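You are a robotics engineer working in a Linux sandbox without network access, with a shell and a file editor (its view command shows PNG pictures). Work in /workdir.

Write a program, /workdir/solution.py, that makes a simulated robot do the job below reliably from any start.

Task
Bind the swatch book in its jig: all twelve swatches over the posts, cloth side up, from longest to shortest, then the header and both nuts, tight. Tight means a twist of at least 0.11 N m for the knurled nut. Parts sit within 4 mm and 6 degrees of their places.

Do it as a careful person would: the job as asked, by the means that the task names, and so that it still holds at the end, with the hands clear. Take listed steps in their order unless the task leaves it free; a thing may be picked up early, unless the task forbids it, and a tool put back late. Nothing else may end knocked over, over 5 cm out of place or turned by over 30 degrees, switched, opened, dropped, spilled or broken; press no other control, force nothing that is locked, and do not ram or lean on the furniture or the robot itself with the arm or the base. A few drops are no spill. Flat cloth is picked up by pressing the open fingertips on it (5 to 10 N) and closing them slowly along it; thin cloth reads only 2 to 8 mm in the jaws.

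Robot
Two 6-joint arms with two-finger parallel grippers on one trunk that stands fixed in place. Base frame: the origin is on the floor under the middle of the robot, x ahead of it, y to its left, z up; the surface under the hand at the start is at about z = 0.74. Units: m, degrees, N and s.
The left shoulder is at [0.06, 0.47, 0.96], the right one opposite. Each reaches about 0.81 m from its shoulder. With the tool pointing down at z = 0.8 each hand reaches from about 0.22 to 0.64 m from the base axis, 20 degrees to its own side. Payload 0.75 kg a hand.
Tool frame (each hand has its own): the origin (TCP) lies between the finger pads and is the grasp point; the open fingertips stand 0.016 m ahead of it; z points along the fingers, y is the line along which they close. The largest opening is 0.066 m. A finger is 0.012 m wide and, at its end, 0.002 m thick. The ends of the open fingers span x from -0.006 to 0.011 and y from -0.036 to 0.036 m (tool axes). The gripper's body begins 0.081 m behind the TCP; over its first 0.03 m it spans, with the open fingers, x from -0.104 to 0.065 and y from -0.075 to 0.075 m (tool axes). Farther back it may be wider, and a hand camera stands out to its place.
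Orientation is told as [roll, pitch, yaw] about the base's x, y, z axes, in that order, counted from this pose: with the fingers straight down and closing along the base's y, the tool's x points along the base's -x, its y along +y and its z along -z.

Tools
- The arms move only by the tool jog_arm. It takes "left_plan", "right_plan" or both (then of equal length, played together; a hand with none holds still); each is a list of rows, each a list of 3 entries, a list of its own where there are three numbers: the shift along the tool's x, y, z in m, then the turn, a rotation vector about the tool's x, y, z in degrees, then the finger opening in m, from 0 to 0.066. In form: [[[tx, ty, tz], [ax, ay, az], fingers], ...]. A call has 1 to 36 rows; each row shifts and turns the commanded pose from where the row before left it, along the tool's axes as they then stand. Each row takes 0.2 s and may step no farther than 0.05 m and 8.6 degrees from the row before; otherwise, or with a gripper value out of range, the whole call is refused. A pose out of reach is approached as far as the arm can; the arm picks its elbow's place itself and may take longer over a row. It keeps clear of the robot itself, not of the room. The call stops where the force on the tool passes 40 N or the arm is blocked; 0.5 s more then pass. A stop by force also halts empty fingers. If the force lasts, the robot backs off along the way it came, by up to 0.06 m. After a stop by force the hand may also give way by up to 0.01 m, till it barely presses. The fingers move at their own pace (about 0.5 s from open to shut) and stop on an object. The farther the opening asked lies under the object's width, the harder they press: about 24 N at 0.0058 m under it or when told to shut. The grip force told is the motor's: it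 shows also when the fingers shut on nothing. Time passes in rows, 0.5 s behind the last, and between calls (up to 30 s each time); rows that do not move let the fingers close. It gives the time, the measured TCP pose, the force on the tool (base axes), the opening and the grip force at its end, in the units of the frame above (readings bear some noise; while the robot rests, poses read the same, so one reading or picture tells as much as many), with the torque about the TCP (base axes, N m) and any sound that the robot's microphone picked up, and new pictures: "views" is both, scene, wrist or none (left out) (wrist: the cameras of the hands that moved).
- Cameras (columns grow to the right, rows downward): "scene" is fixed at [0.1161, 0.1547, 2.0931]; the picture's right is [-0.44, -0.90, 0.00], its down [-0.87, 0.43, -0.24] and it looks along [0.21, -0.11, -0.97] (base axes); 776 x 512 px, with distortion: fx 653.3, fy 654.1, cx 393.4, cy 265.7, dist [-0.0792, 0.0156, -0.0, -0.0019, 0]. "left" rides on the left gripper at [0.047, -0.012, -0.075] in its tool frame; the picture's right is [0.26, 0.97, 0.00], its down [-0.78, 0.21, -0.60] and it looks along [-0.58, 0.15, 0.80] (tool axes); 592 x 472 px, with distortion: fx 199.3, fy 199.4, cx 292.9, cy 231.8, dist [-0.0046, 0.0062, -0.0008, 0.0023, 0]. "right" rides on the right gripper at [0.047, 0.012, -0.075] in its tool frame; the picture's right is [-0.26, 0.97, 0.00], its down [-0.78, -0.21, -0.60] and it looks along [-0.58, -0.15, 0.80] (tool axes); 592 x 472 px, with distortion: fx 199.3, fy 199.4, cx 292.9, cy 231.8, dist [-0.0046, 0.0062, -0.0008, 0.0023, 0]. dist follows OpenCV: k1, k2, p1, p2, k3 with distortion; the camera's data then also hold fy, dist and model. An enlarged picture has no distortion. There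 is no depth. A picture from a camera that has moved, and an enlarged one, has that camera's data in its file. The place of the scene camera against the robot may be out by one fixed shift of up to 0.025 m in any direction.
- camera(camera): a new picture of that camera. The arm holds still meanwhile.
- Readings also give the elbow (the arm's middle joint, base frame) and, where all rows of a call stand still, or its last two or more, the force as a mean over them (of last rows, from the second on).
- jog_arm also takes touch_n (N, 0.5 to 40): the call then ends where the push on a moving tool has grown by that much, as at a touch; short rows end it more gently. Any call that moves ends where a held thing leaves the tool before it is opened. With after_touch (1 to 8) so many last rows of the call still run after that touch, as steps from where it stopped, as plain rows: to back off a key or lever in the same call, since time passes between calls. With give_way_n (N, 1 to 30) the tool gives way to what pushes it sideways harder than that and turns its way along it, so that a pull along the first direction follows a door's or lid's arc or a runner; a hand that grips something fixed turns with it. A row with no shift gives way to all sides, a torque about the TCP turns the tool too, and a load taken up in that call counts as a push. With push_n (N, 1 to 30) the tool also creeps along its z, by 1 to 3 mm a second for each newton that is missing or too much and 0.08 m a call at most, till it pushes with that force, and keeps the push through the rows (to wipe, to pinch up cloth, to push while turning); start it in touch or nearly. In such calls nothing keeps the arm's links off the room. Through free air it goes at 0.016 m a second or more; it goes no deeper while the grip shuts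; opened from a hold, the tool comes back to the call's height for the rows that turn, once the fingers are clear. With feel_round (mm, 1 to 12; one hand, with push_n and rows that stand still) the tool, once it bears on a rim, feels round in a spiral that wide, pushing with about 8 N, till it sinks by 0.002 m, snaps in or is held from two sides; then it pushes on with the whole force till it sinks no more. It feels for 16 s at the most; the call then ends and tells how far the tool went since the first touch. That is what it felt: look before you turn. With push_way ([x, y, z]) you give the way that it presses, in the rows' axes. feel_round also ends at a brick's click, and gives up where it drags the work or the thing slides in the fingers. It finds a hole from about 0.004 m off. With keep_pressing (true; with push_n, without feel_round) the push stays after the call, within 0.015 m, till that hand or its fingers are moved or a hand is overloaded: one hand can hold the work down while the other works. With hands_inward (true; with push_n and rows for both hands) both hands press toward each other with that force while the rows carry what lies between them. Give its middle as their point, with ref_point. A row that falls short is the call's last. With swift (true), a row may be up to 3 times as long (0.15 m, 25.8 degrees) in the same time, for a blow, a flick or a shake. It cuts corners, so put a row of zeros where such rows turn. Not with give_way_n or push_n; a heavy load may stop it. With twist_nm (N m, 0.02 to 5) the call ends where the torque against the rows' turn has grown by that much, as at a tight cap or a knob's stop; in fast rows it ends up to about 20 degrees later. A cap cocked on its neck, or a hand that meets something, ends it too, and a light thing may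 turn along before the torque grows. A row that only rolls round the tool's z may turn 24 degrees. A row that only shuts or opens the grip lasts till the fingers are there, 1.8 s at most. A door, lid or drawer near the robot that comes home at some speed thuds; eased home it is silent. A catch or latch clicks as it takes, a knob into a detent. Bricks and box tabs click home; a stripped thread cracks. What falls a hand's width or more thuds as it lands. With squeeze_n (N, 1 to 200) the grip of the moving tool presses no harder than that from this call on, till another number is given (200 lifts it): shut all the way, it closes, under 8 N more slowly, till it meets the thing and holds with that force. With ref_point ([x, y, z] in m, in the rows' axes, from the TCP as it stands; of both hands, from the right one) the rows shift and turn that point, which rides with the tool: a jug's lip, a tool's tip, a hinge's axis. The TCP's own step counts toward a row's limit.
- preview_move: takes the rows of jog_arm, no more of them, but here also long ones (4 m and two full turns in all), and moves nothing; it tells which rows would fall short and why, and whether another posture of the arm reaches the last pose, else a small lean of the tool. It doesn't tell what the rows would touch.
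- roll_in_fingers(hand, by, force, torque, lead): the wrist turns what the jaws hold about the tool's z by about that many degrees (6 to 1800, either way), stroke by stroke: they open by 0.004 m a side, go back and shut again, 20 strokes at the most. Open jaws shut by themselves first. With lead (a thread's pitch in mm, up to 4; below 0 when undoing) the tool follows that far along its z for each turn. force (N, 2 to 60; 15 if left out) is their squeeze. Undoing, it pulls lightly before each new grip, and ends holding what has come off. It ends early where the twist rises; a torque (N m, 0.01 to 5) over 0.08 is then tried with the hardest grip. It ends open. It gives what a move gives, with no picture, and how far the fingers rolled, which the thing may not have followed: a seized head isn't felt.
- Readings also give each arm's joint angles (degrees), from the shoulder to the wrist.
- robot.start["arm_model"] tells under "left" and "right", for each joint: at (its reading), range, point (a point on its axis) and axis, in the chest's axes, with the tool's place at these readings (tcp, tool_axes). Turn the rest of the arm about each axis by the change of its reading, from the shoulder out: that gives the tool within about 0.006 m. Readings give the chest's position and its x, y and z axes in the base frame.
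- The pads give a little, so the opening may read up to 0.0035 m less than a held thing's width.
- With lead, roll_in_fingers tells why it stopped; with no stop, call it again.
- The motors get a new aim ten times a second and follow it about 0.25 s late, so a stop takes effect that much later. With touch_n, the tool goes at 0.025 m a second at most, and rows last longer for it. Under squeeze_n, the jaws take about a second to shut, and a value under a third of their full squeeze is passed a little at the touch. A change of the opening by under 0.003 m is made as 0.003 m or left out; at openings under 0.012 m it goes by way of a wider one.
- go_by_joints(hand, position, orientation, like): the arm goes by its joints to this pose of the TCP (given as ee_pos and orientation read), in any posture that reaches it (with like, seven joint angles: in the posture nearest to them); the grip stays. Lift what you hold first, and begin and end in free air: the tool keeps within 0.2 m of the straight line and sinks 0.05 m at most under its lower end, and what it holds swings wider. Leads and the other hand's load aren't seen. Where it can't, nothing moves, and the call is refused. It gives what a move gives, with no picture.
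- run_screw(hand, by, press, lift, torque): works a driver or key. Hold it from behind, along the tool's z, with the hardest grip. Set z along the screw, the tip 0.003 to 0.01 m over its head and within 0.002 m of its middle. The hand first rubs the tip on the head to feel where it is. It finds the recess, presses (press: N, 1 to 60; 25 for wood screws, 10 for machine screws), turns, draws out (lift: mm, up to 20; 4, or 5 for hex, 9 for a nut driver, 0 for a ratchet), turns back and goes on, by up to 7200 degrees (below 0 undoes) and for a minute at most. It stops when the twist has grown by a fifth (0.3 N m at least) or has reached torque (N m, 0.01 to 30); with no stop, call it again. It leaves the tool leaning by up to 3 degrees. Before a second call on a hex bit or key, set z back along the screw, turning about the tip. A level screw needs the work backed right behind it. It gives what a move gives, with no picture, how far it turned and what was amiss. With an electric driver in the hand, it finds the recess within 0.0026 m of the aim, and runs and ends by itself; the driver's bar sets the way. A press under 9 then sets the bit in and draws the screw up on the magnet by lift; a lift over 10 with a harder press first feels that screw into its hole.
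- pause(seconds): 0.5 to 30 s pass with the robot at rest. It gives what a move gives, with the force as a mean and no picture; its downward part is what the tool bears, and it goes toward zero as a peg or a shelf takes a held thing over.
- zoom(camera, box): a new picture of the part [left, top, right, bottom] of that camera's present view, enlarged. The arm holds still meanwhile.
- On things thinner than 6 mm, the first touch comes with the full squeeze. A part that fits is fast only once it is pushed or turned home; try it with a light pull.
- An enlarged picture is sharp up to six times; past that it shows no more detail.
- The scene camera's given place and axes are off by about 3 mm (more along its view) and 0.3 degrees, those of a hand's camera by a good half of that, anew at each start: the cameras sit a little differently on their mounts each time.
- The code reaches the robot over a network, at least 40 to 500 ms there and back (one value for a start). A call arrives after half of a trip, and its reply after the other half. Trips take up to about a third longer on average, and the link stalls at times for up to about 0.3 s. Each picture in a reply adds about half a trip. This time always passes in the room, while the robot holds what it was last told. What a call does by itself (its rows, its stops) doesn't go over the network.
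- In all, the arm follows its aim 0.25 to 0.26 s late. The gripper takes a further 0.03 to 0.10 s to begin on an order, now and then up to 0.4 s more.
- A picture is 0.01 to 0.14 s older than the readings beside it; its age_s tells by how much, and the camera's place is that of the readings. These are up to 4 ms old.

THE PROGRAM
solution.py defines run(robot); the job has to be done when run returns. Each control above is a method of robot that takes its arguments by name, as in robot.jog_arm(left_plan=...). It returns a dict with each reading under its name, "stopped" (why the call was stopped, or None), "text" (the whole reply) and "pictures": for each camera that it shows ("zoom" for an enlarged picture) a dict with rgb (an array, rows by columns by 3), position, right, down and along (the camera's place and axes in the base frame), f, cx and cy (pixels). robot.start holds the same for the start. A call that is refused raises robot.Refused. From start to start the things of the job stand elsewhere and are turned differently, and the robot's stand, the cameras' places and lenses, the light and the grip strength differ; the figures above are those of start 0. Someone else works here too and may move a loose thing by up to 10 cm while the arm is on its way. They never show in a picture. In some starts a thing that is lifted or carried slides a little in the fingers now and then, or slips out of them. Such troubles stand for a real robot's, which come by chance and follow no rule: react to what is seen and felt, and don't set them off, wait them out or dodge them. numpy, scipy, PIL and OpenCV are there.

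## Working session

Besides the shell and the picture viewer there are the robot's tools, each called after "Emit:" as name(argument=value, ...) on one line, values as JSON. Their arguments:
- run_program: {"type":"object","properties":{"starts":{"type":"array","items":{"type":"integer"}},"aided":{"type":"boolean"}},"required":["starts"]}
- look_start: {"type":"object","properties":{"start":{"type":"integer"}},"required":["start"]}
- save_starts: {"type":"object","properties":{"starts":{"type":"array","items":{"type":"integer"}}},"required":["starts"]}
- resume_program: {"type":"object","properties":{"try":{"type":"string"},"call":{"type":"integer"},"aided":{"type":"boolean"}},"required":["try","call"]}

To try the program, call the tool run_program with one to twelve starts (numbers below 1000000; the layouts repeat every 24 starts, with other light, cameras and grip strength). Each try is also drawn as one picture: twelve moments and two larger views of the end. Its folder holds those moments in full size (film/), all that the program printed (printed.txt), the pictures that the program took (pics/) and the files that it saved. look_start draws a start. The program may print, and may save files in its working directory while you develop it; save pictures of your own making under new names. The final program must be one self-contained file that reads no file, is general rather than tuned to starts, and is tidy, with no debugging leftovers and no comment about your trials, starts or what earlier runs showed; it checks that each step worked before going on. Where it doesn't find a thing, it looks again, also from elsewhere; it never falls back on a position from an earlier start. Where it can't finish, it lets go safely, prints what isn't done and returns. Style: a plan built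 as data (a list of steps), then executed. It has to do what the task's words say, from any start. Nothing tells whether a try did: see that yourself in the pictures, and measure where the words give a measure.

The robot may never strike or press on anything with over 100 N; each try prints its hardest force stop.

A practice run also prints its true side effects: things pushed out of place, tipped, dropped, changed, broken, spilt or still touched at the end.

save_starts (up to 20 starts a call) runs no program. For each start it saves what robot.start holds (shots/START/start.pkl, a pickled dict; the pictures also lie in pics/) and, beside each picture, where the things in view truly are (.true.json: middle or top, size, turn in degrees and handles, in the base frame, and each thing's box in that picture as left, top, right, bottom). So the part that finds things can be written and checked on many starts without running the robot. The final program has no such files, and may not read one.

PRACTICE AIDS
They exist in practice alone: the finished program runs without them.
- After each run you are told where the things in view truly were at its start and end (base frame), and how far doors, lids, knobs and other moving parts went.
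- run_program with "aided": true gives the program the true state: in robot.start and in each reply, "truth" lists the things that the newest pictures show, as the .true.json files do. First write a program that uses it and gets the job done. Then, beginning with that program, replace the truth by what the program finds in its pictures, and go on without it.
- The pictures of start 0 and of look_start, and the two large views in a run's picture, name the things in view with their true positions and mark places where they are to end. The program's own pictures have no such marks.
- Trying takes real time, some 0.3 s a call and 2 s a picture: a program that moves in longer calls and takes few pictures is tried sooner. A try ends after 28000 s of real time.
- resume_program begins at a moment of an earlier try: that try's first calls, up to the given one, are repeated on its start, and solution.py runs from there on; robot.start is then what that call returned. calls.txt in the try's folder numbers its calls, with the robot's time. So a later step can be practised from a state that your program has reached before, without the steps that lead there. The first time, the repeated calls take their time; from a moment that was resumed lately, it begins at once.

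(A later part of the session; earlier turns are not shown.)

```bash
cd /workdir && wc -l src/*.py && cat src/a_geometry.py src/b_view.py
```

```text
   118 src/a_geometry.py
   183 src/b_view.py
   311 src/c_arm.py
   300 src/d_parts.py
   258 src/e_survey.py
   102 src/f_calibrate.py
   279 src/g_route.py
   220 src/h_carry.py
   148 src/i_nuts.py
   163 src/j_job.py
  2082 total
"""Binds the swatch book: twelve swatches over the posts, longest first, then header and nuts.

Lengths are in metres and angles in radians, except where the robot's interface asks for degrees.
A pose is a 4 x 4 matrix. A flat part's frame lies on its top face midway between its holes, with
x toward the holed end; a nut's frame lies on its top; a hand's frame lies between its fingertips.
"""
from contextlib import suppress
from dataclasses import dataclass, replace

import cv2
import numpy as np
from scipy import ndimage
from scipy.optimize import least_squares
from scipy.spatial.transform import Rotation

DEG = np.pi / 180
UP = np.array([0.0, 0.0, 1.0])
TABLE = 0.74
RIBS = 0.754

WIDTH = 0.058                 # of swatches and header
HEAD = 0.012                  # from the holes to the end of the part
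HOLE_Y = 0.020
SWATCH_LENGTHS = [0.172 - 0.010 * i for i in range(12)]
SWATCH_THICK, SWATCH_HOLE = 0.005, 0.00365
HEADER_LENGTH, HEADER_THICK, HEADER_HOLE = 0.042, 0.010, 0.004
NUT_RADIUS, NUT_CROWN, NUT_FOOT, NUT_HEIGHT = 0.0083, 0.007, 0.0077, 0.016
BACK_TOP, BACK_LENGTH, BACK_WIDTH = 0.755, 0.188, 0.072
POSTS_AHEAD = 0.076           # of the middle of the book's back
POST_TOP, POST_RADIUS, POST_CROWN, THREAD_LENGTH = 0.833, 0.003, 0.002, 0.010
TIP_ABOVE_HEADER, PITCH = 0.0096, 0.001
OPEN = 0.066


class Trouble(Exception):
    """A step did not work out."""


class Stopped(Trouble):
    """A move ended early."""


# ---------------------------------------------------------------- poses

inv = np.linalg.inv


def unit(v):
    v = np.asarray(v, float)
    return v / np.maximum(np.linalg.norm(v, axis=-1, keepdims=True), 1e-12)


def turn(rotvec):
    return cv2.Rodrigues(np.array(rotvec, float))[0]


def turn_of(R):
    return Rotation.from_matrix(R[:3, :3]).as_rotvec()


def frame(R=None, p=(0, 0, 0)):
    T = np.eye(4)
    T[:3, 3] = p
    if R is not None:
        T[:3, :3] = R
    return T


def shift(x=0.0, y=0.0, z=0.0):
    return frame(None, (x, y, z))


def level(x, y, z, yaw=0.0):
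    return frame(turn((0, 0, yaw)), (x, y, z))


def apply(T, points):
    return np.asarray(points, float) @ T[:3, :3].T + T[:3, 3]


def nudge(T, d):
    return T @ frame(turn(d[3:6]), d[:3])


def gap(A, B):
    """Shift and turn from pose A to pose B, in A's axes."""
    D = inv(A) @ B
    return np.r_[D[:3, 3], turn_of(D)]


def heading(T):
    return np.arctan2(-T[..., 0, 1], T[..., 1, 1])


def tilt(T):
    return np.arccos(np.clip(T[2, 2], -1, 1))


def levelled(T):
    return level(*T[:3, 3], heading(T))


def raised(T, z):
    return shift(z=max(z - T[2, 3], 0)) @ T


def wrap(angle):
    return (angle + np.pi) % (2 * np.pi) - np.pi


DOWN = np.diag([-1.0, 1.0, -1.0])


def pointing(lean, yaw=0.0):
    """Hand turn: fingers down, then pointed forward by lean, then turned about the vertical."""
    return frame(turn((0, 0, yaw)) @ turn((0, -lean, 0)) @ DOWN)


# ---------------------------------------------------------------- pictures and model fitting

class View:
    """A picture with its camera."""

    def __init__(self, picture):
        self.img = picture["rgb"].astype(np.float32)
        self.height, self.width = self.img.shape[:2]
        self.focal = np.array([picture["f"], picture.get("fy", picture["f"])])
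        self.centre = np.array([picture["cx"], picture["cy"]])
        self.dist = np.array(picture.get("dist", np.zeros(5)), float)
        axes = np.array([picture["right"], picture["down"], picture["along"]]).T
        self.T = frame(Rotation.from_matrix(axes).as_matrix(), picture["position"])
        self.covered = np.zeros((self.height, self.width), np.uint8)

    def pixels(self, local):
        depth = np.maximum(local[..., 2], 1e-3)
        x, y = local[..., 0] / depth, local[..., 1] / depth
        k1, k2, p1, p2, k3 = self.dist
        r = np.minimum(x * x + y * y, 5)
        g = 1 + k1 * r + k2 * r * r + k3 * r ** 3
        bent = [x * g + 2 * p1 * x * y + p2 * (r + 2 * x * x), y * g + p1 * (r + 2 * y * y) + 2 * p2 * x * y]
        return np.stack(bent, -1) * self.focal + self.centre

    def project(self, points, T=np.eye(4)):
        return self.pixels(apply(inv(self.T) @ T, points))

    def scale(self, point):
        """Pixels to the metre at a point."""
        return self.focal[0] / max(apply(inv(self.T), point)[2], 1e-3)

    def shows(self, uv, margin=2):
        u, v = uv[..., 0], uv[..., 1]
        inside = (u > margin) & (u < self.width - 1 - margin) & (v > margin) & (v < self.height - 1 - margin)
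        rows, cols = np.clip(v, 0, self.height - 1).astype(int), np.clip(u, 0, self.width - 1).astype(int)
        return inside & (self.covered[rows, cols] == 0)

    def sample(self, uv):
        grid = np.asarray(uv, np.float32).reshape(len(uv), -1, 2)
        values = cv2.remap(self.img, grid[..., 0], grid[..., 1], cv2.INTER_LINEAR, borderMode=cv2.BORDER_REPLICATE)
        return values.reshape(np.shape(uv)[:-1] + (3,))

    def cover(self, points, T=np.eye(4), margin=0.0):
        """Marks the outline of a convex body as hiding what is behind it."""
        hull = cv2.convexHull(np.clip(self.project(points, T), -9000, 9000).round().astype(np.int32))
        cv2.fillConvexPoly(self.covered, hull, 1)
        if margin >= 1:
            cv2.polylines(self.covered, [hull], True, 1, int(2 * margin))

    def patch(self, T, xs, ys):
        """The picture on a grid in a pose's xy plane, where it is seen, and the grid's points."""
        grid = np.stack(list(np.meshgrid(xs, ys, indexing="ij")) + [np.zeros((len(xs), len(ys)))], -1)
        local = apply(inv(self.T) @ T, grid)
        uv = self.pixels(local)
        return self.sample(uv), self.shows(uv) & (local[..., 2] > 0.02), apply(T, grid)

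    def colour(self, T, xs, ys):
        values, seen, _ = self.patch(T, xs, ys)
        return np.median(values[seen], axis=0) if seen.sum() >= 3 else None


def whiteness(rgb):
    return rgb.min(-1)


def darkness(rgb):
    return -rgb.mean(-1)


def any_colour(rgb):
    return rgb


def likeness(colour):
    return any_colour if colour is None else lambda rgb: -np.linalg.norm(rgb - colour, axis=-1) / np.sqrt(3)


def line(a, b, outward, count):
    """Edge samples, one to a row: place, tangent, outward direction."""
    a, b = np.array(a, float), np.array(b, float)
    along = (np.arange(count)[:, None] + 0.5) / count
    return np.c_[a + along * (b - a), np.tile(unit(b - a), (count, 1)), np.tile(outward, (count, 1))]


def arc(centre, radius, count, outward=1, start=0.0, span=2 * np.pi):
    angle = start + (np.arange(count) + 0.5) * span / count
    ray = np.c_[np.cos(angle), np.sin(angle), np.zeros(count)]
    return np.c_[np.array(centre) + radius * ray, np.cross(UP, ray), outward * ray]


def project_edges(view, edges, local):
    """Place, tangent and outward normal of each edge sample in the picture."""
    uv = view.pixels(apply(local, edges[:, :3]))
    along = unit(view.pixels(apply(local, edges[:, :3] + 1e-4 * edges[:, 3:6])) - uv)
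    normal = np.c_[-along[:, 1], along[:, 0]]
    outward = view.pixels(apply(local, edges[:, :3] + 1e-4 * edges[:, 6:9])) - uv
    return uv, along, normal * np.where((outward * normal).sum(1) < 0, -1, 1)[:, None]


def find_edges(view, edges, local, reach, channel):
    """Looks across each edge sample for a fall of the channel (for any step, if it has colours)."""
    uv, along, normal = project_edges(view, edges, local)
    steps = np.arange(-reach - 2, reach + 2.01, 0.5)
    across = uv[:, None] + steps[None, :, None] * normal[:, None]
    profile = channel(sum(view.sample(across + k * along[:, None]) for k in (-1.5, 0, 1.5)) / 3)
    fall = profile[:, :-2] - profile[:, 2:]
    fall = (fall[:, :-2] + 2 * fall[:, 1:-1] + fall[:, 2:]) / 4
    if fall.ndim == 3:
        fall = np.linalg.norm(fall, axis=2) / np.sqrt(3)
    steps = steps[2:-2]
    peak = np.argmax((fall * np.exp(-0.5 * (steps / reach) ** 2))[:, 1:-1], axis=1) + 1
    a, b, c = (fall[np.arange(len(peak)), peak + k] for k in (-1, 0, 1))
    offset = steps[peak] + 0.5 * np.clip(0.5 * (a - c) / np.minimum(a - 2 * b + c, -1e-6), -1, 1)
    found = uv + offset[:, None] * normal
    seen = view.shows(uv) & view.shows(found)
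    return found, normal, seen, np.clip((b - 1.5) / 5, 0, 1)


def align(view, groups, start, reach):
    """The pose, moved across the line of sight to where its edges best meet those of the picture."""
    local = inv(view.T) @ start
    shrink = min(1 / (0.0005 * view.scale(start[:3, 3])), 1.0)
    small = cv2.resize(view.img, None, fx=shrink, fy=shrink, interpolation=cv2.INTER_AREA)
    half = int(reach * view.scale(start[:3, 3]) * shrink) + 1
    offsets = np.mgrid[-half:half + 1, -half:half + 1][::-1]
    score = -0.15 * (offsets ** 2).sum(0) / half ** 2
    for edges, channel, _ in groups(start)[:2]:
        values = np.float32(channel(small)).reshape(small.shape[:2] + (-1,))
        slopes = np.stack([ndimage.gaussian_filter(values, (1, 1, 0), order=order) for order in ((0, 1, 0), (1, 0, 0))], -1)
        slopes = np.pad(slopes, [(half, half)] * 2 + [(0, 0)] * 2)
        uv, normals = project_edges(view, edges, local)[::2]
        for (u, v), normal in zip(((uv + 0.5) * shrink).astype(int)[view.shows(uv)], normals[view.shows(uv)]):
            fall = -slopes[v:v + 2 * half + 1, u:u + 2 * half + 1] @ normal
            fall = fall[..., 0] if fall.shape[2] == 1 else np.linalg.norm(fall, axis=2) / np.sqrt(3)
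            score += cv2.dilate(np.tanh(fall / 3), np.ones((3, 3))) / len(edges)
    score = cv2.GaussianBlur(score, (0, 0), 1)
    best = offsets.reshape(2, -1)[:, np.argmax(score)] / shrink
    return view.T @ shift(*(best / view.focal * local[2, 3])) @ local


@dataclass
class Fit:
    T: np.ndarray
    seen: np.ndarray          # for each group of edges, the share that the picture shows
    support: np.ndarray       # and the share of those that lie on an edge of the picture
    weight: np.ndarray        # inverse covariance of the pose, in its own axes


def fit_pose(view, groups, start, doubt, search, prior=None):
    """Moves a model till its edges lie on those of the picture.

    groups(pose) lists (edges, channel, roughness); doubt is that of the prior pose along and about
    its axes; search is how far from the start the edges are looked for. As blur moves an edge
    toward its dark side, each group may also swell or shrink a little.
    """
    to_camera = inv(view.T)
    local = to_camera @ start
    anchor = local if prior is None else to_camera @ prior
    scale = view.scale(start[:3, 3])
    member = np.vstack([np.tile(row, (len(e), 1)) for row, (e, _, _) in zip(np.eye(len(groups(start))), groups(start))])
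    swell = np.zeros(member.shape[1])
    firmness = 1 / np.r_[doubt, swell + 0.4] ** 2
    for reach in np.geomspace(max(search * scale, 3.0), max(2.0, 0.0005 * scale), 5):
        sets = groups(view.T @ local)
        points = np.vstack([e[:, :3] for e, _, _ in sets])
        parts = [find_edges(view, e, local, reach, channel) for e, channel, _ in sets]
        found, normal, seen, clear = (np.concatenate(column) for column in zip(*parts))
        noise = member @ [np.hypot(0.4, rough * scale) for _, _, rough in sets]

        def misses(pose):
            return ((view.pixels(apply(pose, points)) - found) * normal).sum(1) + member @ swell
        slope = np.c_[np.array([(misses(nudge(local, 1e-5 * d)) - misses(local)) / 1e-5 for d in np.eye(6)]).T, member]
        for _ in range(4):
            miss = misses(local)
            trust = seen * clear / (1 + (miss / np.hypot(reach / 4, noise)) ** 2) ** 2 / noise ** 2
            weight = slope.T @ (trust[:, None] * slope) + np.diag(firmness)
            step = -np.linalg.solve(weight, slope.T @ (trust * miss) + firmness * np.r_[gap(anchor, local), swell])
            local, swell = nudge(local, step[:6]), swell + step[6:]
    good = seen & (clear > 0.3) & (abs(misses(local)) < 2 * noise + 0.3)
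    weight = weight[:6, :6] - weight[:6, 6:] @ np.linalg.solve(weight[6:, 6:], weight[6:, :6]) - np.diag(firmness[:6])
    return Fit(view.T @ local, seen @ member / member.sum(0), good @ member / np.maximum(seen @ member, 1), weight)
```

```bash
cd /workdir && cat src/c_arm.py src/d_parts.py
```

```text
# ---------------------------------------------------------------- an arm

JOINTS = [0, 1, 3, 4, 5, 6]
FINGERTIPS = shift(0.0025, 0, 0.016)          # in the frame of the robot's TCP
TIP_HALF = 0.0049
STRAIGHT, STRETCH = 0.606, 0.594              # from shoulder to wrist: the most there is, and the most in use
CALIBRATION_DOUBT = np.r_[np.array([0.7, 1, 1, 3, 3, 3]) * DEG,      # joint offsets
                          [0.02, 0.02, 0.01], [0.4 * DEG] * 3,       # base
                          [0.001, 0.001, 0.002], [0.2 * DEG] * 3,    # hand
                          [1.5 * DEG] * 5]                           # sag for each metre of lever
MOUNT_DOUBT = [0.002] * 3 + [0.25 * DEG] * 3
# A joint sticks till its command is this far ahead, going the negative or the positive way.
LEAD = np.array([[-0.12, -0.3, -0.9, -0.25, -0.35, -0.2], [0.12, -0.3, 0.0, 0.2, 0.25, 0.1]]) * DEG
LEAD_DOUBT = np.array([0.08, 0.35, 0.25, 0.12, 0.15, 0.1]) * DEG
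LIFT_LEAD = 3.6 * DEG                         # more for the shoulder going up, for each metre of lever
JITTER = np.array([0.0008] * 3 + [0.12 * DEG] * 3)                   # with which a command is carried out


def finger_edges(opening):
    edges = []
    for side in (-1, 1):
        near, far = np.array([TIP_HALF, side * opening / 2, 0]), np.array([-TIP_HALF, side * opening / 2, 0])
        inner, outer = np.array([-0.38, side * 0.11, -1]), np.array([0.19, side * 0.47, -1])
        back = near + (0, side * 0.00247, 0)
        edges += [line(near + 0.15 * (far - near), near + 0.85 * (far - near), (0, -side, 0), 10),
                  line(far + 0.002 * inner, far + 0.02 * inner, (0, -side, 0), 12),
                  line(back + 0.002 * outer, back + 0.02 * outer, (1, 0, 0), 12)]
    return np.vstack(edges)


def finger_corners(opening, side):
    y = opening / 2
    corners = [(TIP_HALF, y, 0), (-TIP_HALF, y, 0), (TIP_HALF, y + 0.0025, 0),
               (-0.028, y + 0.0066, -0.06), (0.0163, y + 0.031, -0.06), (0.027, y + 0.0066, -0.06)]
    return np.array(corners) * (1, side, 1)


class Arm:
    """One arm: where its fingertips truly are, and how to get them somewhere in spite of friction."""

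    def __init__(self, robot, name):
        self.robot, self.name = robot, name
        self.side = 1 if name == "left" else -1
        model, chest = robot.start["arm_model"][name], np.array(robot.start["chest position"])
        self.zero = np.array(model["at"])[JOINTS] * DEG
        self.limits = np.array(model["range"])[JOINTS] * DEG
        self.points = np.array(model["point"])[JOINTS] + chest
        self.axes = unit(np.array(model["axis"])[JOINTS])
        self.home = frame(Rotation.from_matrix(np.array(model["tool_axes"]).T).as_matrix(), model["tcp"] + chest)
        self.wrist = apply(inv(self.home @ FINGERTIPS), self.points[4])
        self.errors = np.zeros(len(CALIBRATION_DOUBT))
        self.lens = View(robot.start["pictures"][name])
        self.told_mount = inv(self.home @ FINGERTIPS) @ self.lens.T
        self.mount = self.told_mount
        self.opening = OPEN
        self.held = self.load = None          # the part in the fingers, and its pose in the hand's frame
        self.taken_at = None                  # the hand's pose as it took that part
        self.read(robot.start)
        self.command, self.in_step = self.tcp, False          # after a stop, the command is only roughly known
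        self.way = np.zeros(6)
        self.lead, self.lead_doubt = LEAD.ravel().copy(), np.diag(np.tile(LEAD_DOUBT, 2) ** 2)

    # ---- kinematics

    def chain(self, q):
        """The TCP as the motors would tell it, and its Jacobian."""
        R, p, axes, points = np.eye(3), np.zeros(3), [], []
        for axis, point, angle in zip(self.axes, self.points, q - self.zero):
            axes.append(R @ axis)
            points.append(R @ point + p)
            R = R @ turn(axis * angle)
            p = points[-1] - R @ point
        T = frame(R, p) @ self.home
        return T, np.c_[np.cross(axes, T[:3, 3] - points), axes].T

    def hand(self, q, errors=None):
        """The true pose of the fingertips at these joint readings."""
        e = self.errors if errors is None else errors
        lever = self.chain(q)[1][2]
        sag = [0, e[18] * lever[1] + e[19] * lever[2], e[20] * lever[2], e[21] * lever[3], e[22] * lever[4], 0]
        base = nudge(shift(*self.points[1]), e[6:12]) @ shift(*-self.points[1])
        return nudge(base @ self.chain(q + e[:6] + sag)[0] @ FINGERTIPS, e[12:18])

    def joints_for_tcp(self, T, q):
        for _ in range(30):
            here, J = self.chain(q)
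            miss = np.r_[T[:3, 3] - here[:3, 3], turn_of(T @ inv(here))]
            if abs(miss).max() < 2e-6:
                return q
            step = np.linalg.solve(J.T @ J + 1e-7 * np.eye(6), J.T @ miss)
            q = q + step * min(1.0, 0.3 / abs(step).max())
        raise Trouble("a pose is out of reach")

    def joints_for(self, T, q):
        for _ in range(3):
            q = self.joints_for_tcp(T @ inv(self.hand(q)) @ self.chain(q)[0], q)
        return q

    def outstretch(self, T):
        """The line from the shoulder to the wrist for a pose of the hand."""
        return T[..., :3, :3] @ self.wrist + T[..., :3, 3] - self.points[1] - self.errors[6:9]

    def slopes(self, T):
        """How steeply the upper arm rises, and how far the wrist is bent, for a pose of the hand."""
        span = self.outstretch(T)
        length = np.linalg.norm(span, axis=-1)
        rise, fold = np.arcsin(span[..., 2] / length), np.arccos(np.minimum(length / STRAIGHT, 1))
        forearm = unit(span * (1, 1, 0)) * np.cos(rise - fold)[..., None] + UP * np.sin(rise - fold)[..., None]
        bend = np.arccos(np.clip((forearm * T[..., :3, 2]).sum(-1), -1, 1))
        return rise + fold, np.where(T[..., 2, 2] < forearm[..., 2] + 0.3 * bend, bend, 0)

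    @property
    def lowest_slope(self):
        return self.slopes(self.hand(np.array([35 * DEG, self.limits[1, 1], 40 * DEG, 0, 25 * DEG, 0])))[0]

    def azimuth(self, T):
        """The direction from the shoulder to a place."""
        return np.arctan2(T[..., 1, 3] - self.points[1, 1], T[..., 0, 3] - self.points[1, 0])

    def allowed(self, q):
        margin = np.array([3, 0, 22, 3, 3, 4]) * DEG
        return bool(np.all((q > self.limits[:, 0] + margin) & (q < self.limits[:, 1] - margin)) and q[4] > 8 * DEG)

    def posture(self, T):
        """Joint readings that put the hand there, elbow up; None if there are none."""
        span = self.outstretch(T)
        if np.linalg.norm(span) > STRETCH or np.hypot(*span[:2]) < 0.15:
            return None
        azimuth = np.arctan2(span[1], span[0])
        q = np.array([-self.side * azimuth, 20 * DEG, 90 * DEG, 0, 60 * DEG, -self.side * wrap(azimuth - heading(T))])
        try:
            q = self.joints_for(T, q)
        except Trouble:
            return None
        q[5] = wrap(q[5])
        return q if self.allowed(q) else None

    def pulled_in(self, T, spare=0.002):
        """The pose, drawn toward the shoulder as far as the reach demands."""
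        span = self.outstretch(T)
        excess = np.hypot(*span[:2]) - np.sqrt((STRETCH - spare) ** 2 - span[2] ** 2)
        return shift(*(-max(excess, 0) * unit(span[:2]))) @ T

    # ---- readings

    def read(self, reply):
        self.reply = reply
        R = Rotation.from_euler("xyz", reply[self.name + "_orientation"], degrees=True).as_matrix() @ DOWN
        self.tcp = frame(R, reply[self.name + "_ee_pos"])
        self.width = reply[self.name + "_gripper_width"]
        q = np.array(reply[self.name + "_joint angles"])[JOINTS] * DEG
        here, J = self.chain(q)
        weigh = np.diag([1e4] * 3 + [1e3] * 3) ** 2
        miss = np.r_[self.tcp[:3, 3] - here[:3, 3], turn_of(self.tcp @ inv(here))]
        self.q = q + np.linalg.solve(J.T @ weigh @ J + 1e6 * np.eye(6), J.T @ weigh @ miss)

    @property
    def pose(self):
        return self.hand(self.q) @ inv(self.chain(self.q)[0]) @ self.tcp

    def look(self, points=None, T=np.eye(4)):
        """A picture from the hand's camera; enlarged around the points, if any are given."""
        if points is None:
            view = View(self.robot.camera(camera=self.name)["pictures"][self.name])
        else:
            self.lens.T = self.pose @ self.mount
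            view = enlarged(self.robot, self.name, self.lens, apply(T, points))
        told = view.T @ inv(self.told_mount) @ inv(FINGERTIPS)
        view.hand = self.hand(self.q) @ inv(self.chain(self.q)[0]) @ told
        view.T = view.hand @ self.mount
        for side in (-1, 1):
            view.cover(finger_corners(self.width, side), view.hand, margin=2 + view.focal[0] / 200)
        return view

    # ---- motion

    def swing_to(self, q):
        """A free move by the joints, which also makes the commanded pose known."""
        goal = self.chain(q + self.lead_at(q, np.zeros(6))[0])[0]
        angles = Rotation.from_matrix(goal[:3, :3] @ DOWN).as_euler("xyz", degrees=True)
        self.read(self.robot.go_by_joints(hand=self.name, position=goal[:3, 3].tolist(), orientation=angles.tolist(),
                                          like=np.insert(q / DEG, 2, 0).tolist()))
        self.command, self.in_step, self.way = goal, True, np.zeros(6)

    def leg(self, A, B, q, step):
        """Joint readings, a row apart, that take the hand from A to B with the wrist on a straight line."""
        start, end = apply(A, self.wrist), apply(B, self.wrist)
        yaw = wrap(heading(B) - heading(A))
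        for spin in (yaw, yaw - np.sign(yaw) * 2 * np.pi):
            rest = turn_of(inv(A) @ level(0, 0, 0, -spin) @ B)
            count = int(np.ceil(max(np.linalg.norm(B[:3, 3] - A[:3, 3]) / step, np.linalg.norm(end - start) / step,
                                    np.hypot(spin, np.linalg.norm(rest)) / min(8 * DEG, step * 6), 1)))
            path = [q]
            for t in np.arange(1, count + 1) / count:
                R = turn((0, 0, t * spin)) @ A[:3, :3] @ turn(t * rest)
                path.append(self.joints_for(frame(R, start + t * (end - start) - R @ self.wrist), path[-1]))
            if all(self.allowed(p) for p in path[-1:]) and max(abs(p[5]) for p in path) < self.limits[5, 1]:
                return path[1:]
        raise Trouble("the joints do not allow a move")

    def move(self, *poses, step=0.03, free=True, **options):
        """Takes the hand through the poses; free says that nothing should hold it back."""
        path, last = [], self.pose
        for T in poses:
            path += self.leg(last, T, path[-1] if path else self.q, step)
            last = T
        self.follow(path, free, **options)

    def lead_at(self, q, way):
        """How far the command has to be ahead of the joints, and how that rests on what was learnt."""
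        share = np.c_[np.diag(1 - way), np.diag(1 + way)] / 2
        lead = share @ self.lead
        lead[1] += share[1, 1] * LIFT_LEAD * self.chain(q)[1][2, 1]
        return lead, share

    def follow(self, path, free=True, **options):
        """Plays joint readings as rows, each led by the lag that friction and sag will cause."""
        stuck_at, before, way, aims = self.q, self.q, np.zeros(6), []
        for q in path:
            moving = abs(q - stuck_at) > 0.04 * DEG
            way, stuck_at = np.where(moving, np.sign(q - stuck_at), way), np.where(moving, q, stuck_at)
            aims.append(np.minimum(q + self.lead_at(q, way)[0], self.limits[:, 1] - 0.2 * DEG))
        self.play([self.chain(q)[0] for q in aims], **options)
        self.way = np.where(way == 0, self.way, way)
        if free and self.in_step:
            self.learn(aims[-1] - self.q, way, self.q - before, len(path) > 1)

    def learn(self, lag, way, travel, surely_moved):
        """Updates the leads from the joints that slid, or that should have and did not."""
        drift = np.tile(LEAD_DOUBT, 2) * (0.12 + 0.6 * abs(travel[1:5]).max())
        self.lead_doubt += np.diag(drift ** 2)
        expected, share = self.lead_at(self.q, way)
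        surprise = lag - expected
        telling = (way != 0) & (surely_moved | (way * travel > 0.05 * DEG) | (way * surprise > 0))
        spread = inv(self.chain(self.q)[1]) * JITTER
        noise = (spread @ spread.T + np.diag(LEAD_DOUBT / 4) ** 2)[np.ix_(telling, telling)]
        share = share[telling]
        gain = self.lead_doubt @ share.T @ inv(share @ self.lead_doubt @ share.T + noise)
        self.lead += gain @ surprise[telling]
        self.lead_doubt -= gain @ share @ self.lead_doubt

    def play(self, commands, **options):
        rows, aims = [], [self.command]
        for T in commands:
            d = gap(aims[-1], T)
            count = int(max(np.linalg.norm(d[:3]) / 0.048, np.linalg.norm(d[3:]) / (8.4 * DEG))) + 1
            for k in range(count):
                d = gap(aims[-1], T) / (count - k)
                rows.append([d[:3].tolist(), (d[3:] / DEG).tolist(), self.opening])
                aims.append(nudge(aims[-1], d))
        for first in range(0, len(rows), 36):
            self.read(self.robot.jog_arm(**{self.name + "_plan": rows[first:first + 36]}, **options))
            self.command = aims[min(first + 36, len(rows))]
            if self.reply["stopped"] or "out of reach" in self.reply["text"]:
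                self.command, self.in_step = self.chain(self.q + self.lead_at(self.q, np.zeros(6))[0])[0], False
                raise Stopped(self.reply["stopped"] or "a pose is out of reach")

    def grip(self, opening):
        self.opening = opening
        self.play([self.command])

    def creep(self, T, point=(0, 0, 0), free=True, stir=0.0):
        """A short move that brings a point riding with the hand to where it is at this pose, and stirs it there.

        The hand rather leans a little than turn back a stiff joint, which would land less exactly.
        """
        weigh = 1 / np.array([0.0002, 0.0002, 0.0005, 1.0 * DEG, 1.0 * DEG, 0.2 * DEG])
        ease = np.array([5, 1, 1, 5, 5, 5]) * DEG
        for _ in range(3):
            q = self.q
            for _ in range(2):
                here, (tcp, J) = self.hand(q) @ inv(self.hand(self.q)) @ self.pose, self.chain(q + self.errors[:6])
                J[:3] += np.cross(J[3:].T, apply(inv(here @ inv(FINGERTIPS)), apply(here, point)) @ tcp[:3, :3].T).T
                miss = np.r_[apply(T, point) - apply(here, point), turn_of(T @ inv(here))]
                q = q + np.linalg.lstsq(np.r_[weigh[:, None] * J, np.diag(1 / ease)], np.r_[weigh * miss, (self.q - q) / ease], rcond=None)[0]
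            slight = ((q - self.q) * self.way < 0) & (abs(q - self.q) < np.array([0, 0.2, 0.5, 0, 0, 0]) * DEG)
            ease = np.where(slight, 1e-6, ease)
        count = int(np.linalg.norm(apply(T, point) - apply(self.pose, point)) / 0.005) + 1
        path = [self.q + (q - self.q) * (k + 1) / count for k in range(count)]
        if stir:
            sway = np.linalg.pinv(J[:2] * (1, 0, 0, 0, 1, 0))
            path += [q + sway @ (np.cos(k * 0.8), np.sin(k * 0.8)) * stir * np.sin(np.pi * k / 24) for k in range(1, 25)]
< truncated lines 283-312 >
...---------------------------------------------------------- the parts and how they look

@dataclass(eq=False)
class Part:
    kind: str                 # "swatch", "header" or "nut"
    name: str
    length: float
    thick: float
    post: float = 0.0         # a nut's place across the book
    T: np.ndarray = None      # where it was last seen, None if that is not known
    placed: bool = False
    tint: np.ndarray = None   # a swatch's colour against the table's
    to_go: float = 0.0        # how far a nut on its post has yet to run down, by the count of its turns
    torques: tuple = ()       # what the wrist read at the end of each of those turns

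    def corners(self, grow=0.0):
        if self.kind == "nut":
            outline = arc((0, 0, 0), NUT_RADIUS + grow, 12)[:, :2]
        else:
            outline = [(x, y) for x in (HEAD + grow, HEAD - self.length - grow) for y in (-WIDTH / 2 - grow, WIDTH / 2 + grow)]
        return np.array([(x, y, z) for x, y in outline for z in (0, -self.thick)])

    def footprint(self):
        low, high = self.corners().min(0), self.corners().max(0)
        return np.array([(x, y, 0) for x in np.linspace(low[0], high[0], int(self.length / 0.008) + 2) for y in np.linspace(low[1], high[1], 7)])

    def middle(self):
        return np.array([0 if self.kind == "nut" else HEAD - self.length / 2, 0, 0])


def box_outline(eye, front, back, half, drop, sides="fblr", spacing=0.003):
    """Edges of a flat box; those that face the eye are taken lower by drop."""
    edges = []
    for name, a, b, outward in (("f", (front, -half), (front, half), (1, 0, 0)), ("b", (back, -half), (back, half), (-1, 0, 0)),
                                ("l", (back, half), (front, half), (0, 1, 0)), ("r", (back, -half), (front, -half), (0, -1, 0))):
        if name in sides:
            a, b = np.r_[a, 0], np.r_[b, 0]
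            lower, inset = UP * drop * (np.dot(eye - a, outward) > 0), 0.002 * unit(b - a)
            count = int(np.clip(np.linalg.norm(b - a) / spacing, 6, 30))
            edges.append(line(a + inset - lower, b - inset - lower, outward, count))
    return np.vstack(edges)


def hole_rims(radius):
    return np.vstack([arc((0, y, 0), radius, 12, outward=-1) for y in (-HOLE_Y, HOLE_Y)])


def eye_in(view, T):
    return apply(inv(T), view.T[:3, 3])


def cloth_colour(view, T):
    return view.colour(T, np.linspace(-0.044, -0.018, 9), np.linspace(-0.022, 0.022, 15))


def swatch_edges(view, part, T):
    cloth, tail = likeness(cloth_colour(view, T)), HEAD - part.length

    def groups(pose):
        eye = eye_in(view, pose)
        return [(hole_rims(SWATCH_HOLE), whiteness, 0.0001),
                (box_outline(eye, HEAD, -HEAD, WIDTH / 2, 0, "flr"), whiteness, 0.0001),
                (box_outline(eye, -HEAD, tail, WIDTH / 2, 0, "lr"), cloth, 0.0003),
                (box_outline(eye, -HEAD, tail, WIDTH / 2, 0, "b"), cloth, 0.001)]
    return groups


def header_edges(view, part, T):
    like = likeness(view.colour(T, np.linspace(-0.008, 0.009, 7), np.linspace(-0.013, 0.013, 9)))

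    def groups(pose):
        return [(hole_rims(HEADER_HOLE), like, 0.0001),
                (box_outline(eye_in(view, pose), HEAD, HEAD - part.length, WIDTH / 2, 0), like, 0.0001)]
    return groups


def cylinder_sides(eye, centre, radius, top, bottom, count):
    """The two lines along which an upright cylinder turns away from the eye."""
    to_eye = eye[:2] - centre
    middle, half = np.arctan2(to_eye[1], to_eye[0]), np.arccos(min(radius / np.linalg.norm(to_eye), 1))
    rays = [np.array([np.cos(middle + s * half), np.sin(middle + s * half), 0]) for s in (-1, 1)]
    return np.vstack([line(np.r_[centre, top] + radius * r, np.r_[centre, bottom] + radius * r, r, count) for r in rays]), middle, half


def nut_edges(view, part, T):
    def groups(pose):
        eye = eye_in(view, pose)
        sides, middle, half = cylinder_sides(eye, np.zeros(2), NUT_RADIUS, -0.003, -NUT_HEIGHT + 0.003, 7)
        crown = NUT_RADIUS if eye[2] > 0.5 else NUT_CROWN
        foot = arc((0, 0, -NUT_HEIGHT), NUT_FOOT, 14, start=middle - 0.6 * half, span=1.2 * half)
        return [(arc((0, 0, 0), crown, 24), any_colour, 0.0001), (np.vstack([sides, foot]), any_colour, 0.0002)]
    return groups


def tip_edges(view):
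    def groups(pose):
        sides, middle, _ = cylinder_sides(eye_in(view, pose), np.zeros(2), POST_RADIUS - 0.0001, -0.0015, -0.008, 10)
        return [(arc((0, 0, 0), POST_CROWN, 10, start=middle + np.pi - 1.3, span=2.6), any_colour, 0.00005), (sides, any_colour, 0.0001),
                (arc((0, 0, 0), POST_CROWN, 8, start=middle - 1.3, span=2.6), any_colour, 0.0001)]
    return groups


def edges_of(view, part, T):
    return {"swatch": swatch_edges, "header": header_edges, "nut": nut_edges}[part.kind](view, part, T)


def fit_part(view, part, start, doubt, search, prior=None):
    return fit_pose(view, edges_of(view, part, start), start, doubt, search, prior)


def locate(view, part, expected, doubt, reach):
    """Fits a part that may be as far as reach from where it is expected."""
    start = align(view, edges_of(view, part, expected), expected, reach)
    return fit_part(view, part, start, doubt, 0.0015, expected)


def convincing(fit, least=0.6):
    """Whether the first two groups of edges, which tell what the thing is, were both found."""
    return bool(np.all(fit.seen[:2] > 0.35) and np.all(fit.support[:2] > least))


def plausible(fit):
    """The same for a part of which fingers or posts hide some edges."""
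    return convincing(fit, 0.45) and fit.support[:2].sum() > 1.3


def fit_tip(view, header, y):
    """The tip of the post that stands out of this hole of the header."""
    middle = levelled(header) @ shift(0, y, TIP_ABOVE_HEADER)
    away = unit((middle[:3, 3] - view.T[:3, 3]) * (1, 1, 0))
    fits = [fit_pose(view, tip_edges(view), shift(*(along * away + aside * np.cross(UP, away))) @ middle,
                     [0.001, 0.001, 0.0002, 1e-4, 1e-4, 1e-4], 0.0005, middle)
            for along in (-0.001, 0, 0.001) for aside in (-0.0005, 0.0005)]
    best = max(fits, key=lambda fit: fit.support @ fit.seen)
    note("  tip", mm(gap(middle, best.T)[:3]), best.seen.round(2), best.support.round(2))
    return best.T if convincing(best) and np.linalg.norm(gap(middle, best.T)[:2]) < 0.002 else middle


def sight_post(view, tip, reach):
    """How far to the left and up a post appears from this tip, found by its thread; None if it does not show."""
    grain, eye = 0.0001, eye_in(view, tip)
    upright = tip @ frame(turn((0, 90 * DEG, 0)))
    downs, lefts = np.arange(-0.002, 0.025, grain), np.arange(-0.006 - reach, 0.006 + reach, grain)
    values, seen, _ = view.patch(upright, downs, lefts)
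    grey = values.mean(2)

    def along_post(img, top, bottom):
        rows = (downs > top) & (downs < bottom)
        return (img * seen)[rows].sum(0) / np.maximum(seen[rows].sum(0), 20)

    def beside(profile, offset):
        return [ndimage.shift(profile, side * offset / grain, order=1) for side in (-1, 1)]
    ripple = ndimage.uniform_filter1d(grey, 10, axis=1)
    ripple = abs(ndimage.gaussian_filter1d(ripple, 1.5, axis=0) - ndimage.uniform_filter1d(ripple, 10, axis=0))
    ripple = ndimage.uniform_filter1d(along_post(np.tanh(ripple / 4), 0.004, 0.01), 45)
    edge = np.linalg.norm(ndimage.gaussian_filter(values, (8, 1.2, 0), order=(0, 1, 0)), axis=2)
    edge = along_post(np.tanh(edge / 6), 0.003, 0.025)
    radius = POST_RADIUS * np.hypot(*eye[:2]) / abs(eye[0]) - 0.00005
    score = np.sqrt(np.prod(beside(edge, radius), axis=0)) + ripple - np.mean(beside(ripple, 0.0052), axis=0)
    column = np.argmax(score * (abs(lefts) < reach))
    middle = abs(lefts - lefts[column]) < 0.0018
    shade = ndimage.uniform_filter1d(values[:, middle].mean(1), 20, axis=0)
    rough = ndimage.uniform_filter1d(abs(ndimage.gaussian_filter(grey, (1.2, 3), order=(1, 0)))[:, middle].mean(1), 20)
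    step = np.linalg.norm(np.roll(shade, 10, axis=0) - np.roll(shade, -10, axis=0), axis=1) / np.sqrt(3)
    fall = (step + 4 * np.roll(rough, 8) - 12 * np.roll(rough, -14)) * ndimage.minimum_filter1d(seen[:, middle].all(1), 30)
    expected = THREAD_LENGTH + POST_RADIUS * eye[2] / np.hypot(*eye[:2])
    row = np.argmax(fall * (abs(downs - expected) < reach))
    note("   post score %.2f fall %.0f" % (score[column], fall[row]))
    return None if score[column] < 0.45 or fall[row] < 12 else (lefts[column], expected - downs[row])


def fit_posts(view, posts, reach):
    """The pose of the posts' tips near the given one; None unless both show."""
    rows, sighted = list(np.diag(1 / np.array([0.002, 0.003, 0.001]))), [0, 0, 0]
    for y in (-HOLE_Y, HOLE_Y):
        tip = posts @ shift(y=y)
        found, eye = sight_post(view, tip, reach), eye_in(view, tip) + THREAD_LENGTH * UP
        if found is None:
            return None
        rows += [np.array([-eye[1] / eye[0], 1, 0]) / 0.0001, np.array([-eye[2] / eye[0], 0, 1]) / 0.0003]
        sighted += [found[0] / 0.0001, found[1] / 0.0003]
    offset, strain = np.linalg.lstsq(np.array(rows), sighted, rcond=None)[:2]
    return posts @ shift(*offset) if strain[0] < 40 else None


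# ---------------------------------------------------------------- searching a level plane in a picture

CELL = 0.001


def doubt_of(depth, slope):
    """The doubt about a pose that a search has found."""
    return [0.03, 0.03, depth, slope, slope, 0.1]


def span(middle, half):
    return np.arange(middle - half, middle + half, CELL)


def peaks(score, least, apart, most=400):
    score = np.float32(score)
    found = np.argwhere((score == cv2.dilate(score, np.ones((2 * apart + 1,) * 2))) & (score > least))
    return found[np.argsort(-score[tuple(found.T)])][:most]


def find_heads(view, z, xs, ys):
    """Poses of white heads with two holes; which way each points is left open."""
    values, seen, points = view.patch(shift(z=z), xs, ys)
    white = cv2.GaussianBlur(whiteness(values), (0, 0), 0.8)
    ring = np.min([np.roll(white, (round(6.2 * np.cos(a)), round(6.2 * np.sin(a))), (0, 1)) for a in np.arange(8) * np.pi / 4], axis=0)
    holes = peaks(cv2.GaussianBlur((ring - white) / (ring + 20) * seen * (ring > 70), (0, 0), 0.8), 0.08, 3)
    places, levels = points[tuple(holes.T)], ring[tuple(holes.T)]
    heads = []
    for i, j in np.argwhere(np.triu(abs(np.linalg.norm(places[:, None] - places, axis=2) - 2 * HOLE_Y) < 0.006)):
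        across = places[i] - places[j]
        T = level(*(places[i] + places[j]) / 2, np.arctan2(-across[0], across[1]))
        between, shown, _ = view.patch(T, np.linspace(-0.008, 0.008, 9), np.linspace(-0.012, 0.012, 13))
        if shown.mean() > 0.6 and np.percentile(whiteness(between[shown]), 3) > 0.8 * min(levels[i], levels[j]):
            red, _, blue = np.median(between[shown], axis=0)
            if blue < 1.2 * red:
                heads.append(T)
    return heads


def cloth_length(view, T):
    """The length of a swatch with this head: as far as the first step in colour behind it."""
    xs = -np.arange(0.02, 0.19, CELL / 2)
    values = view.patch(T, xs, np.linspace(-0.025, 0.025, 26))[0]
    values = ndimage.uniform_filter(values, (2, 5, 1))
    step = np.median(np.linalg.norm(values[6:] - values[:-6], axis=2), axis=1)
    first = np.argmax(step > 14 + 2 * np.median(step[:40]))
    return HEAD - xs[3 + first + np.argmax(step[first:first + 6])]


def find_swatches(view, z, xs, ys, doubt):
    """Pose and length of each swatch that lies cloth side up, the clearest first."""
    fits, found = [], []
    for head in find_heads(view, z, xs, ys):
        ways = [fit_part(view, Part("swatch", "", max(cloth_length(view, T), SWATCH_LENGTHS[-1]), SWATCH_THICK), T, doubt, 0.002)
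                for T in (head, head @ level(0, 0, 0, np.pi))]
        fits.append(max(ways, key=lambda fit: fit.support[2] + 0.3 * fit.support[3]))
    for fit in sorted(fits, key=lambda fit: -fit.support.sum()):
        length = cloth_length(view, fit.T)
        new = all(np.linalg.norm(gap(fit.T, T)[:2]) > 0.02 for T, _ in found)
        if new and convincing(fit, 0.7) and fit.support[2] > 0.4 and length > 0.05:
            found.append((fit.T, length))
    return found


def best_rectangle(score, points, length, width, yaws):
    """The pose (of its middle) of the rectangle that stands out most from a band around it."""
    reach = int(np.hypot(length, width) / 2 / CELL) + 8
    x, y = np.mgrid[-reach:reach + 1, -reach:reach + 1] * CELL
    best = (-np.inf, None)
    for yaw in yaws:
        out = np.maximum(abs(x * np.cos(yaw) + y * np.sin(yaw)) - length / 2, abs(y * np.cos(yaw) - x * np.sin(yaw)) - width / 2)
        inside, band = out < 0, (out > 0) & (out < 0.006)
        match = cv2.filter2D(np.float32(score), -1, np.float32(inside / inside.sum() - band / band.sum()), borderType=cv2.BORDER_CONSTANT)
        at = np.unravel_index(np.argmax(match), match.shape)
        if match[at] > best[0]:
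            best = (match[at], level(*points[at], yaw))
    return best


def navy(ratio):
    """How much a colour, given as its ratio to the table's, is that of the book's covers."""
    red, green, blue = np.moveaxis(ratio, -1, 0)
    tint = (blue - red) / (blue + red + 0.05)
    return np.clip((tint - 0.08) / 0.1, 0, 1) * (tint < 0.5) * (green > 0.25) * (green < 1.2) * (green < 0.9 * blue) * (green > red)


def find_header(view, part, table, z, xs, ys, doubt):
    values, seen, points = view.patch(shift(z=z), xs, ys)
    match, T = best_rectangle(navy(values / table) * seen, points, part.length, WIDTH, np.arange(0, 180, 7.5) * DEG)
    if match < 0.35:
        return None

    def lettering(pose):
        return np.percentile(view.patch(pose, span(-0.018, 0.006), span(0, 0.013))[0][..., 0], 90)
    T = max((T @ level(0, 0, 0, yaw) @ shift(*-part.middle()) for yaw in (0, np.pi)), key=lettering)
    fit = fit_part(view, part, T, doubt, 0.003)
    return fit.T if convincing(fit, 0.5) else None


def find_nuts(view, table, z, xs, ys, doubt, most):
    values, seen, points = view.patch(shift(z=z), xs, ys)
    red, green, blue = np.moveaxis(values / table, -1, 0)
    brass = np.maximum(np.clip(((green - blue) / (green + blue + 0.05) - 0.12) / 0.15, 0, 1) * (red > 0.7 * green) * (green > 0.7),
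                       np.clip((green - 1.55) / 0.2, 0, 1)) * seen
    radius = np.hypot(*np.mgrid[-15:16, -15:16]) * CELL
    top, ring = radius < NUT_RADIUS - CELL, (radius > NUT_RADIUS + CELL) & (radius < 0.015)
    score = cv2.filter2D(np.float32(brass), -1, np.float32(top / top.sum() - ring / ring.sum()))
    nuts, nut = [], Part("nut", "", 2 * NUT_RADIUS, NUT_HEIGHT)
    for at in peaks(score, 0.45, 8, most + 6):
        fit = fit_part(view, nut, level(*points[tuple(at)]), doubt[:3] + [1e-4] * 3, 0.002)
        if fit.support[0] > 0.7:
            nuts.append(fit.T)
    return nuts[:most]
```

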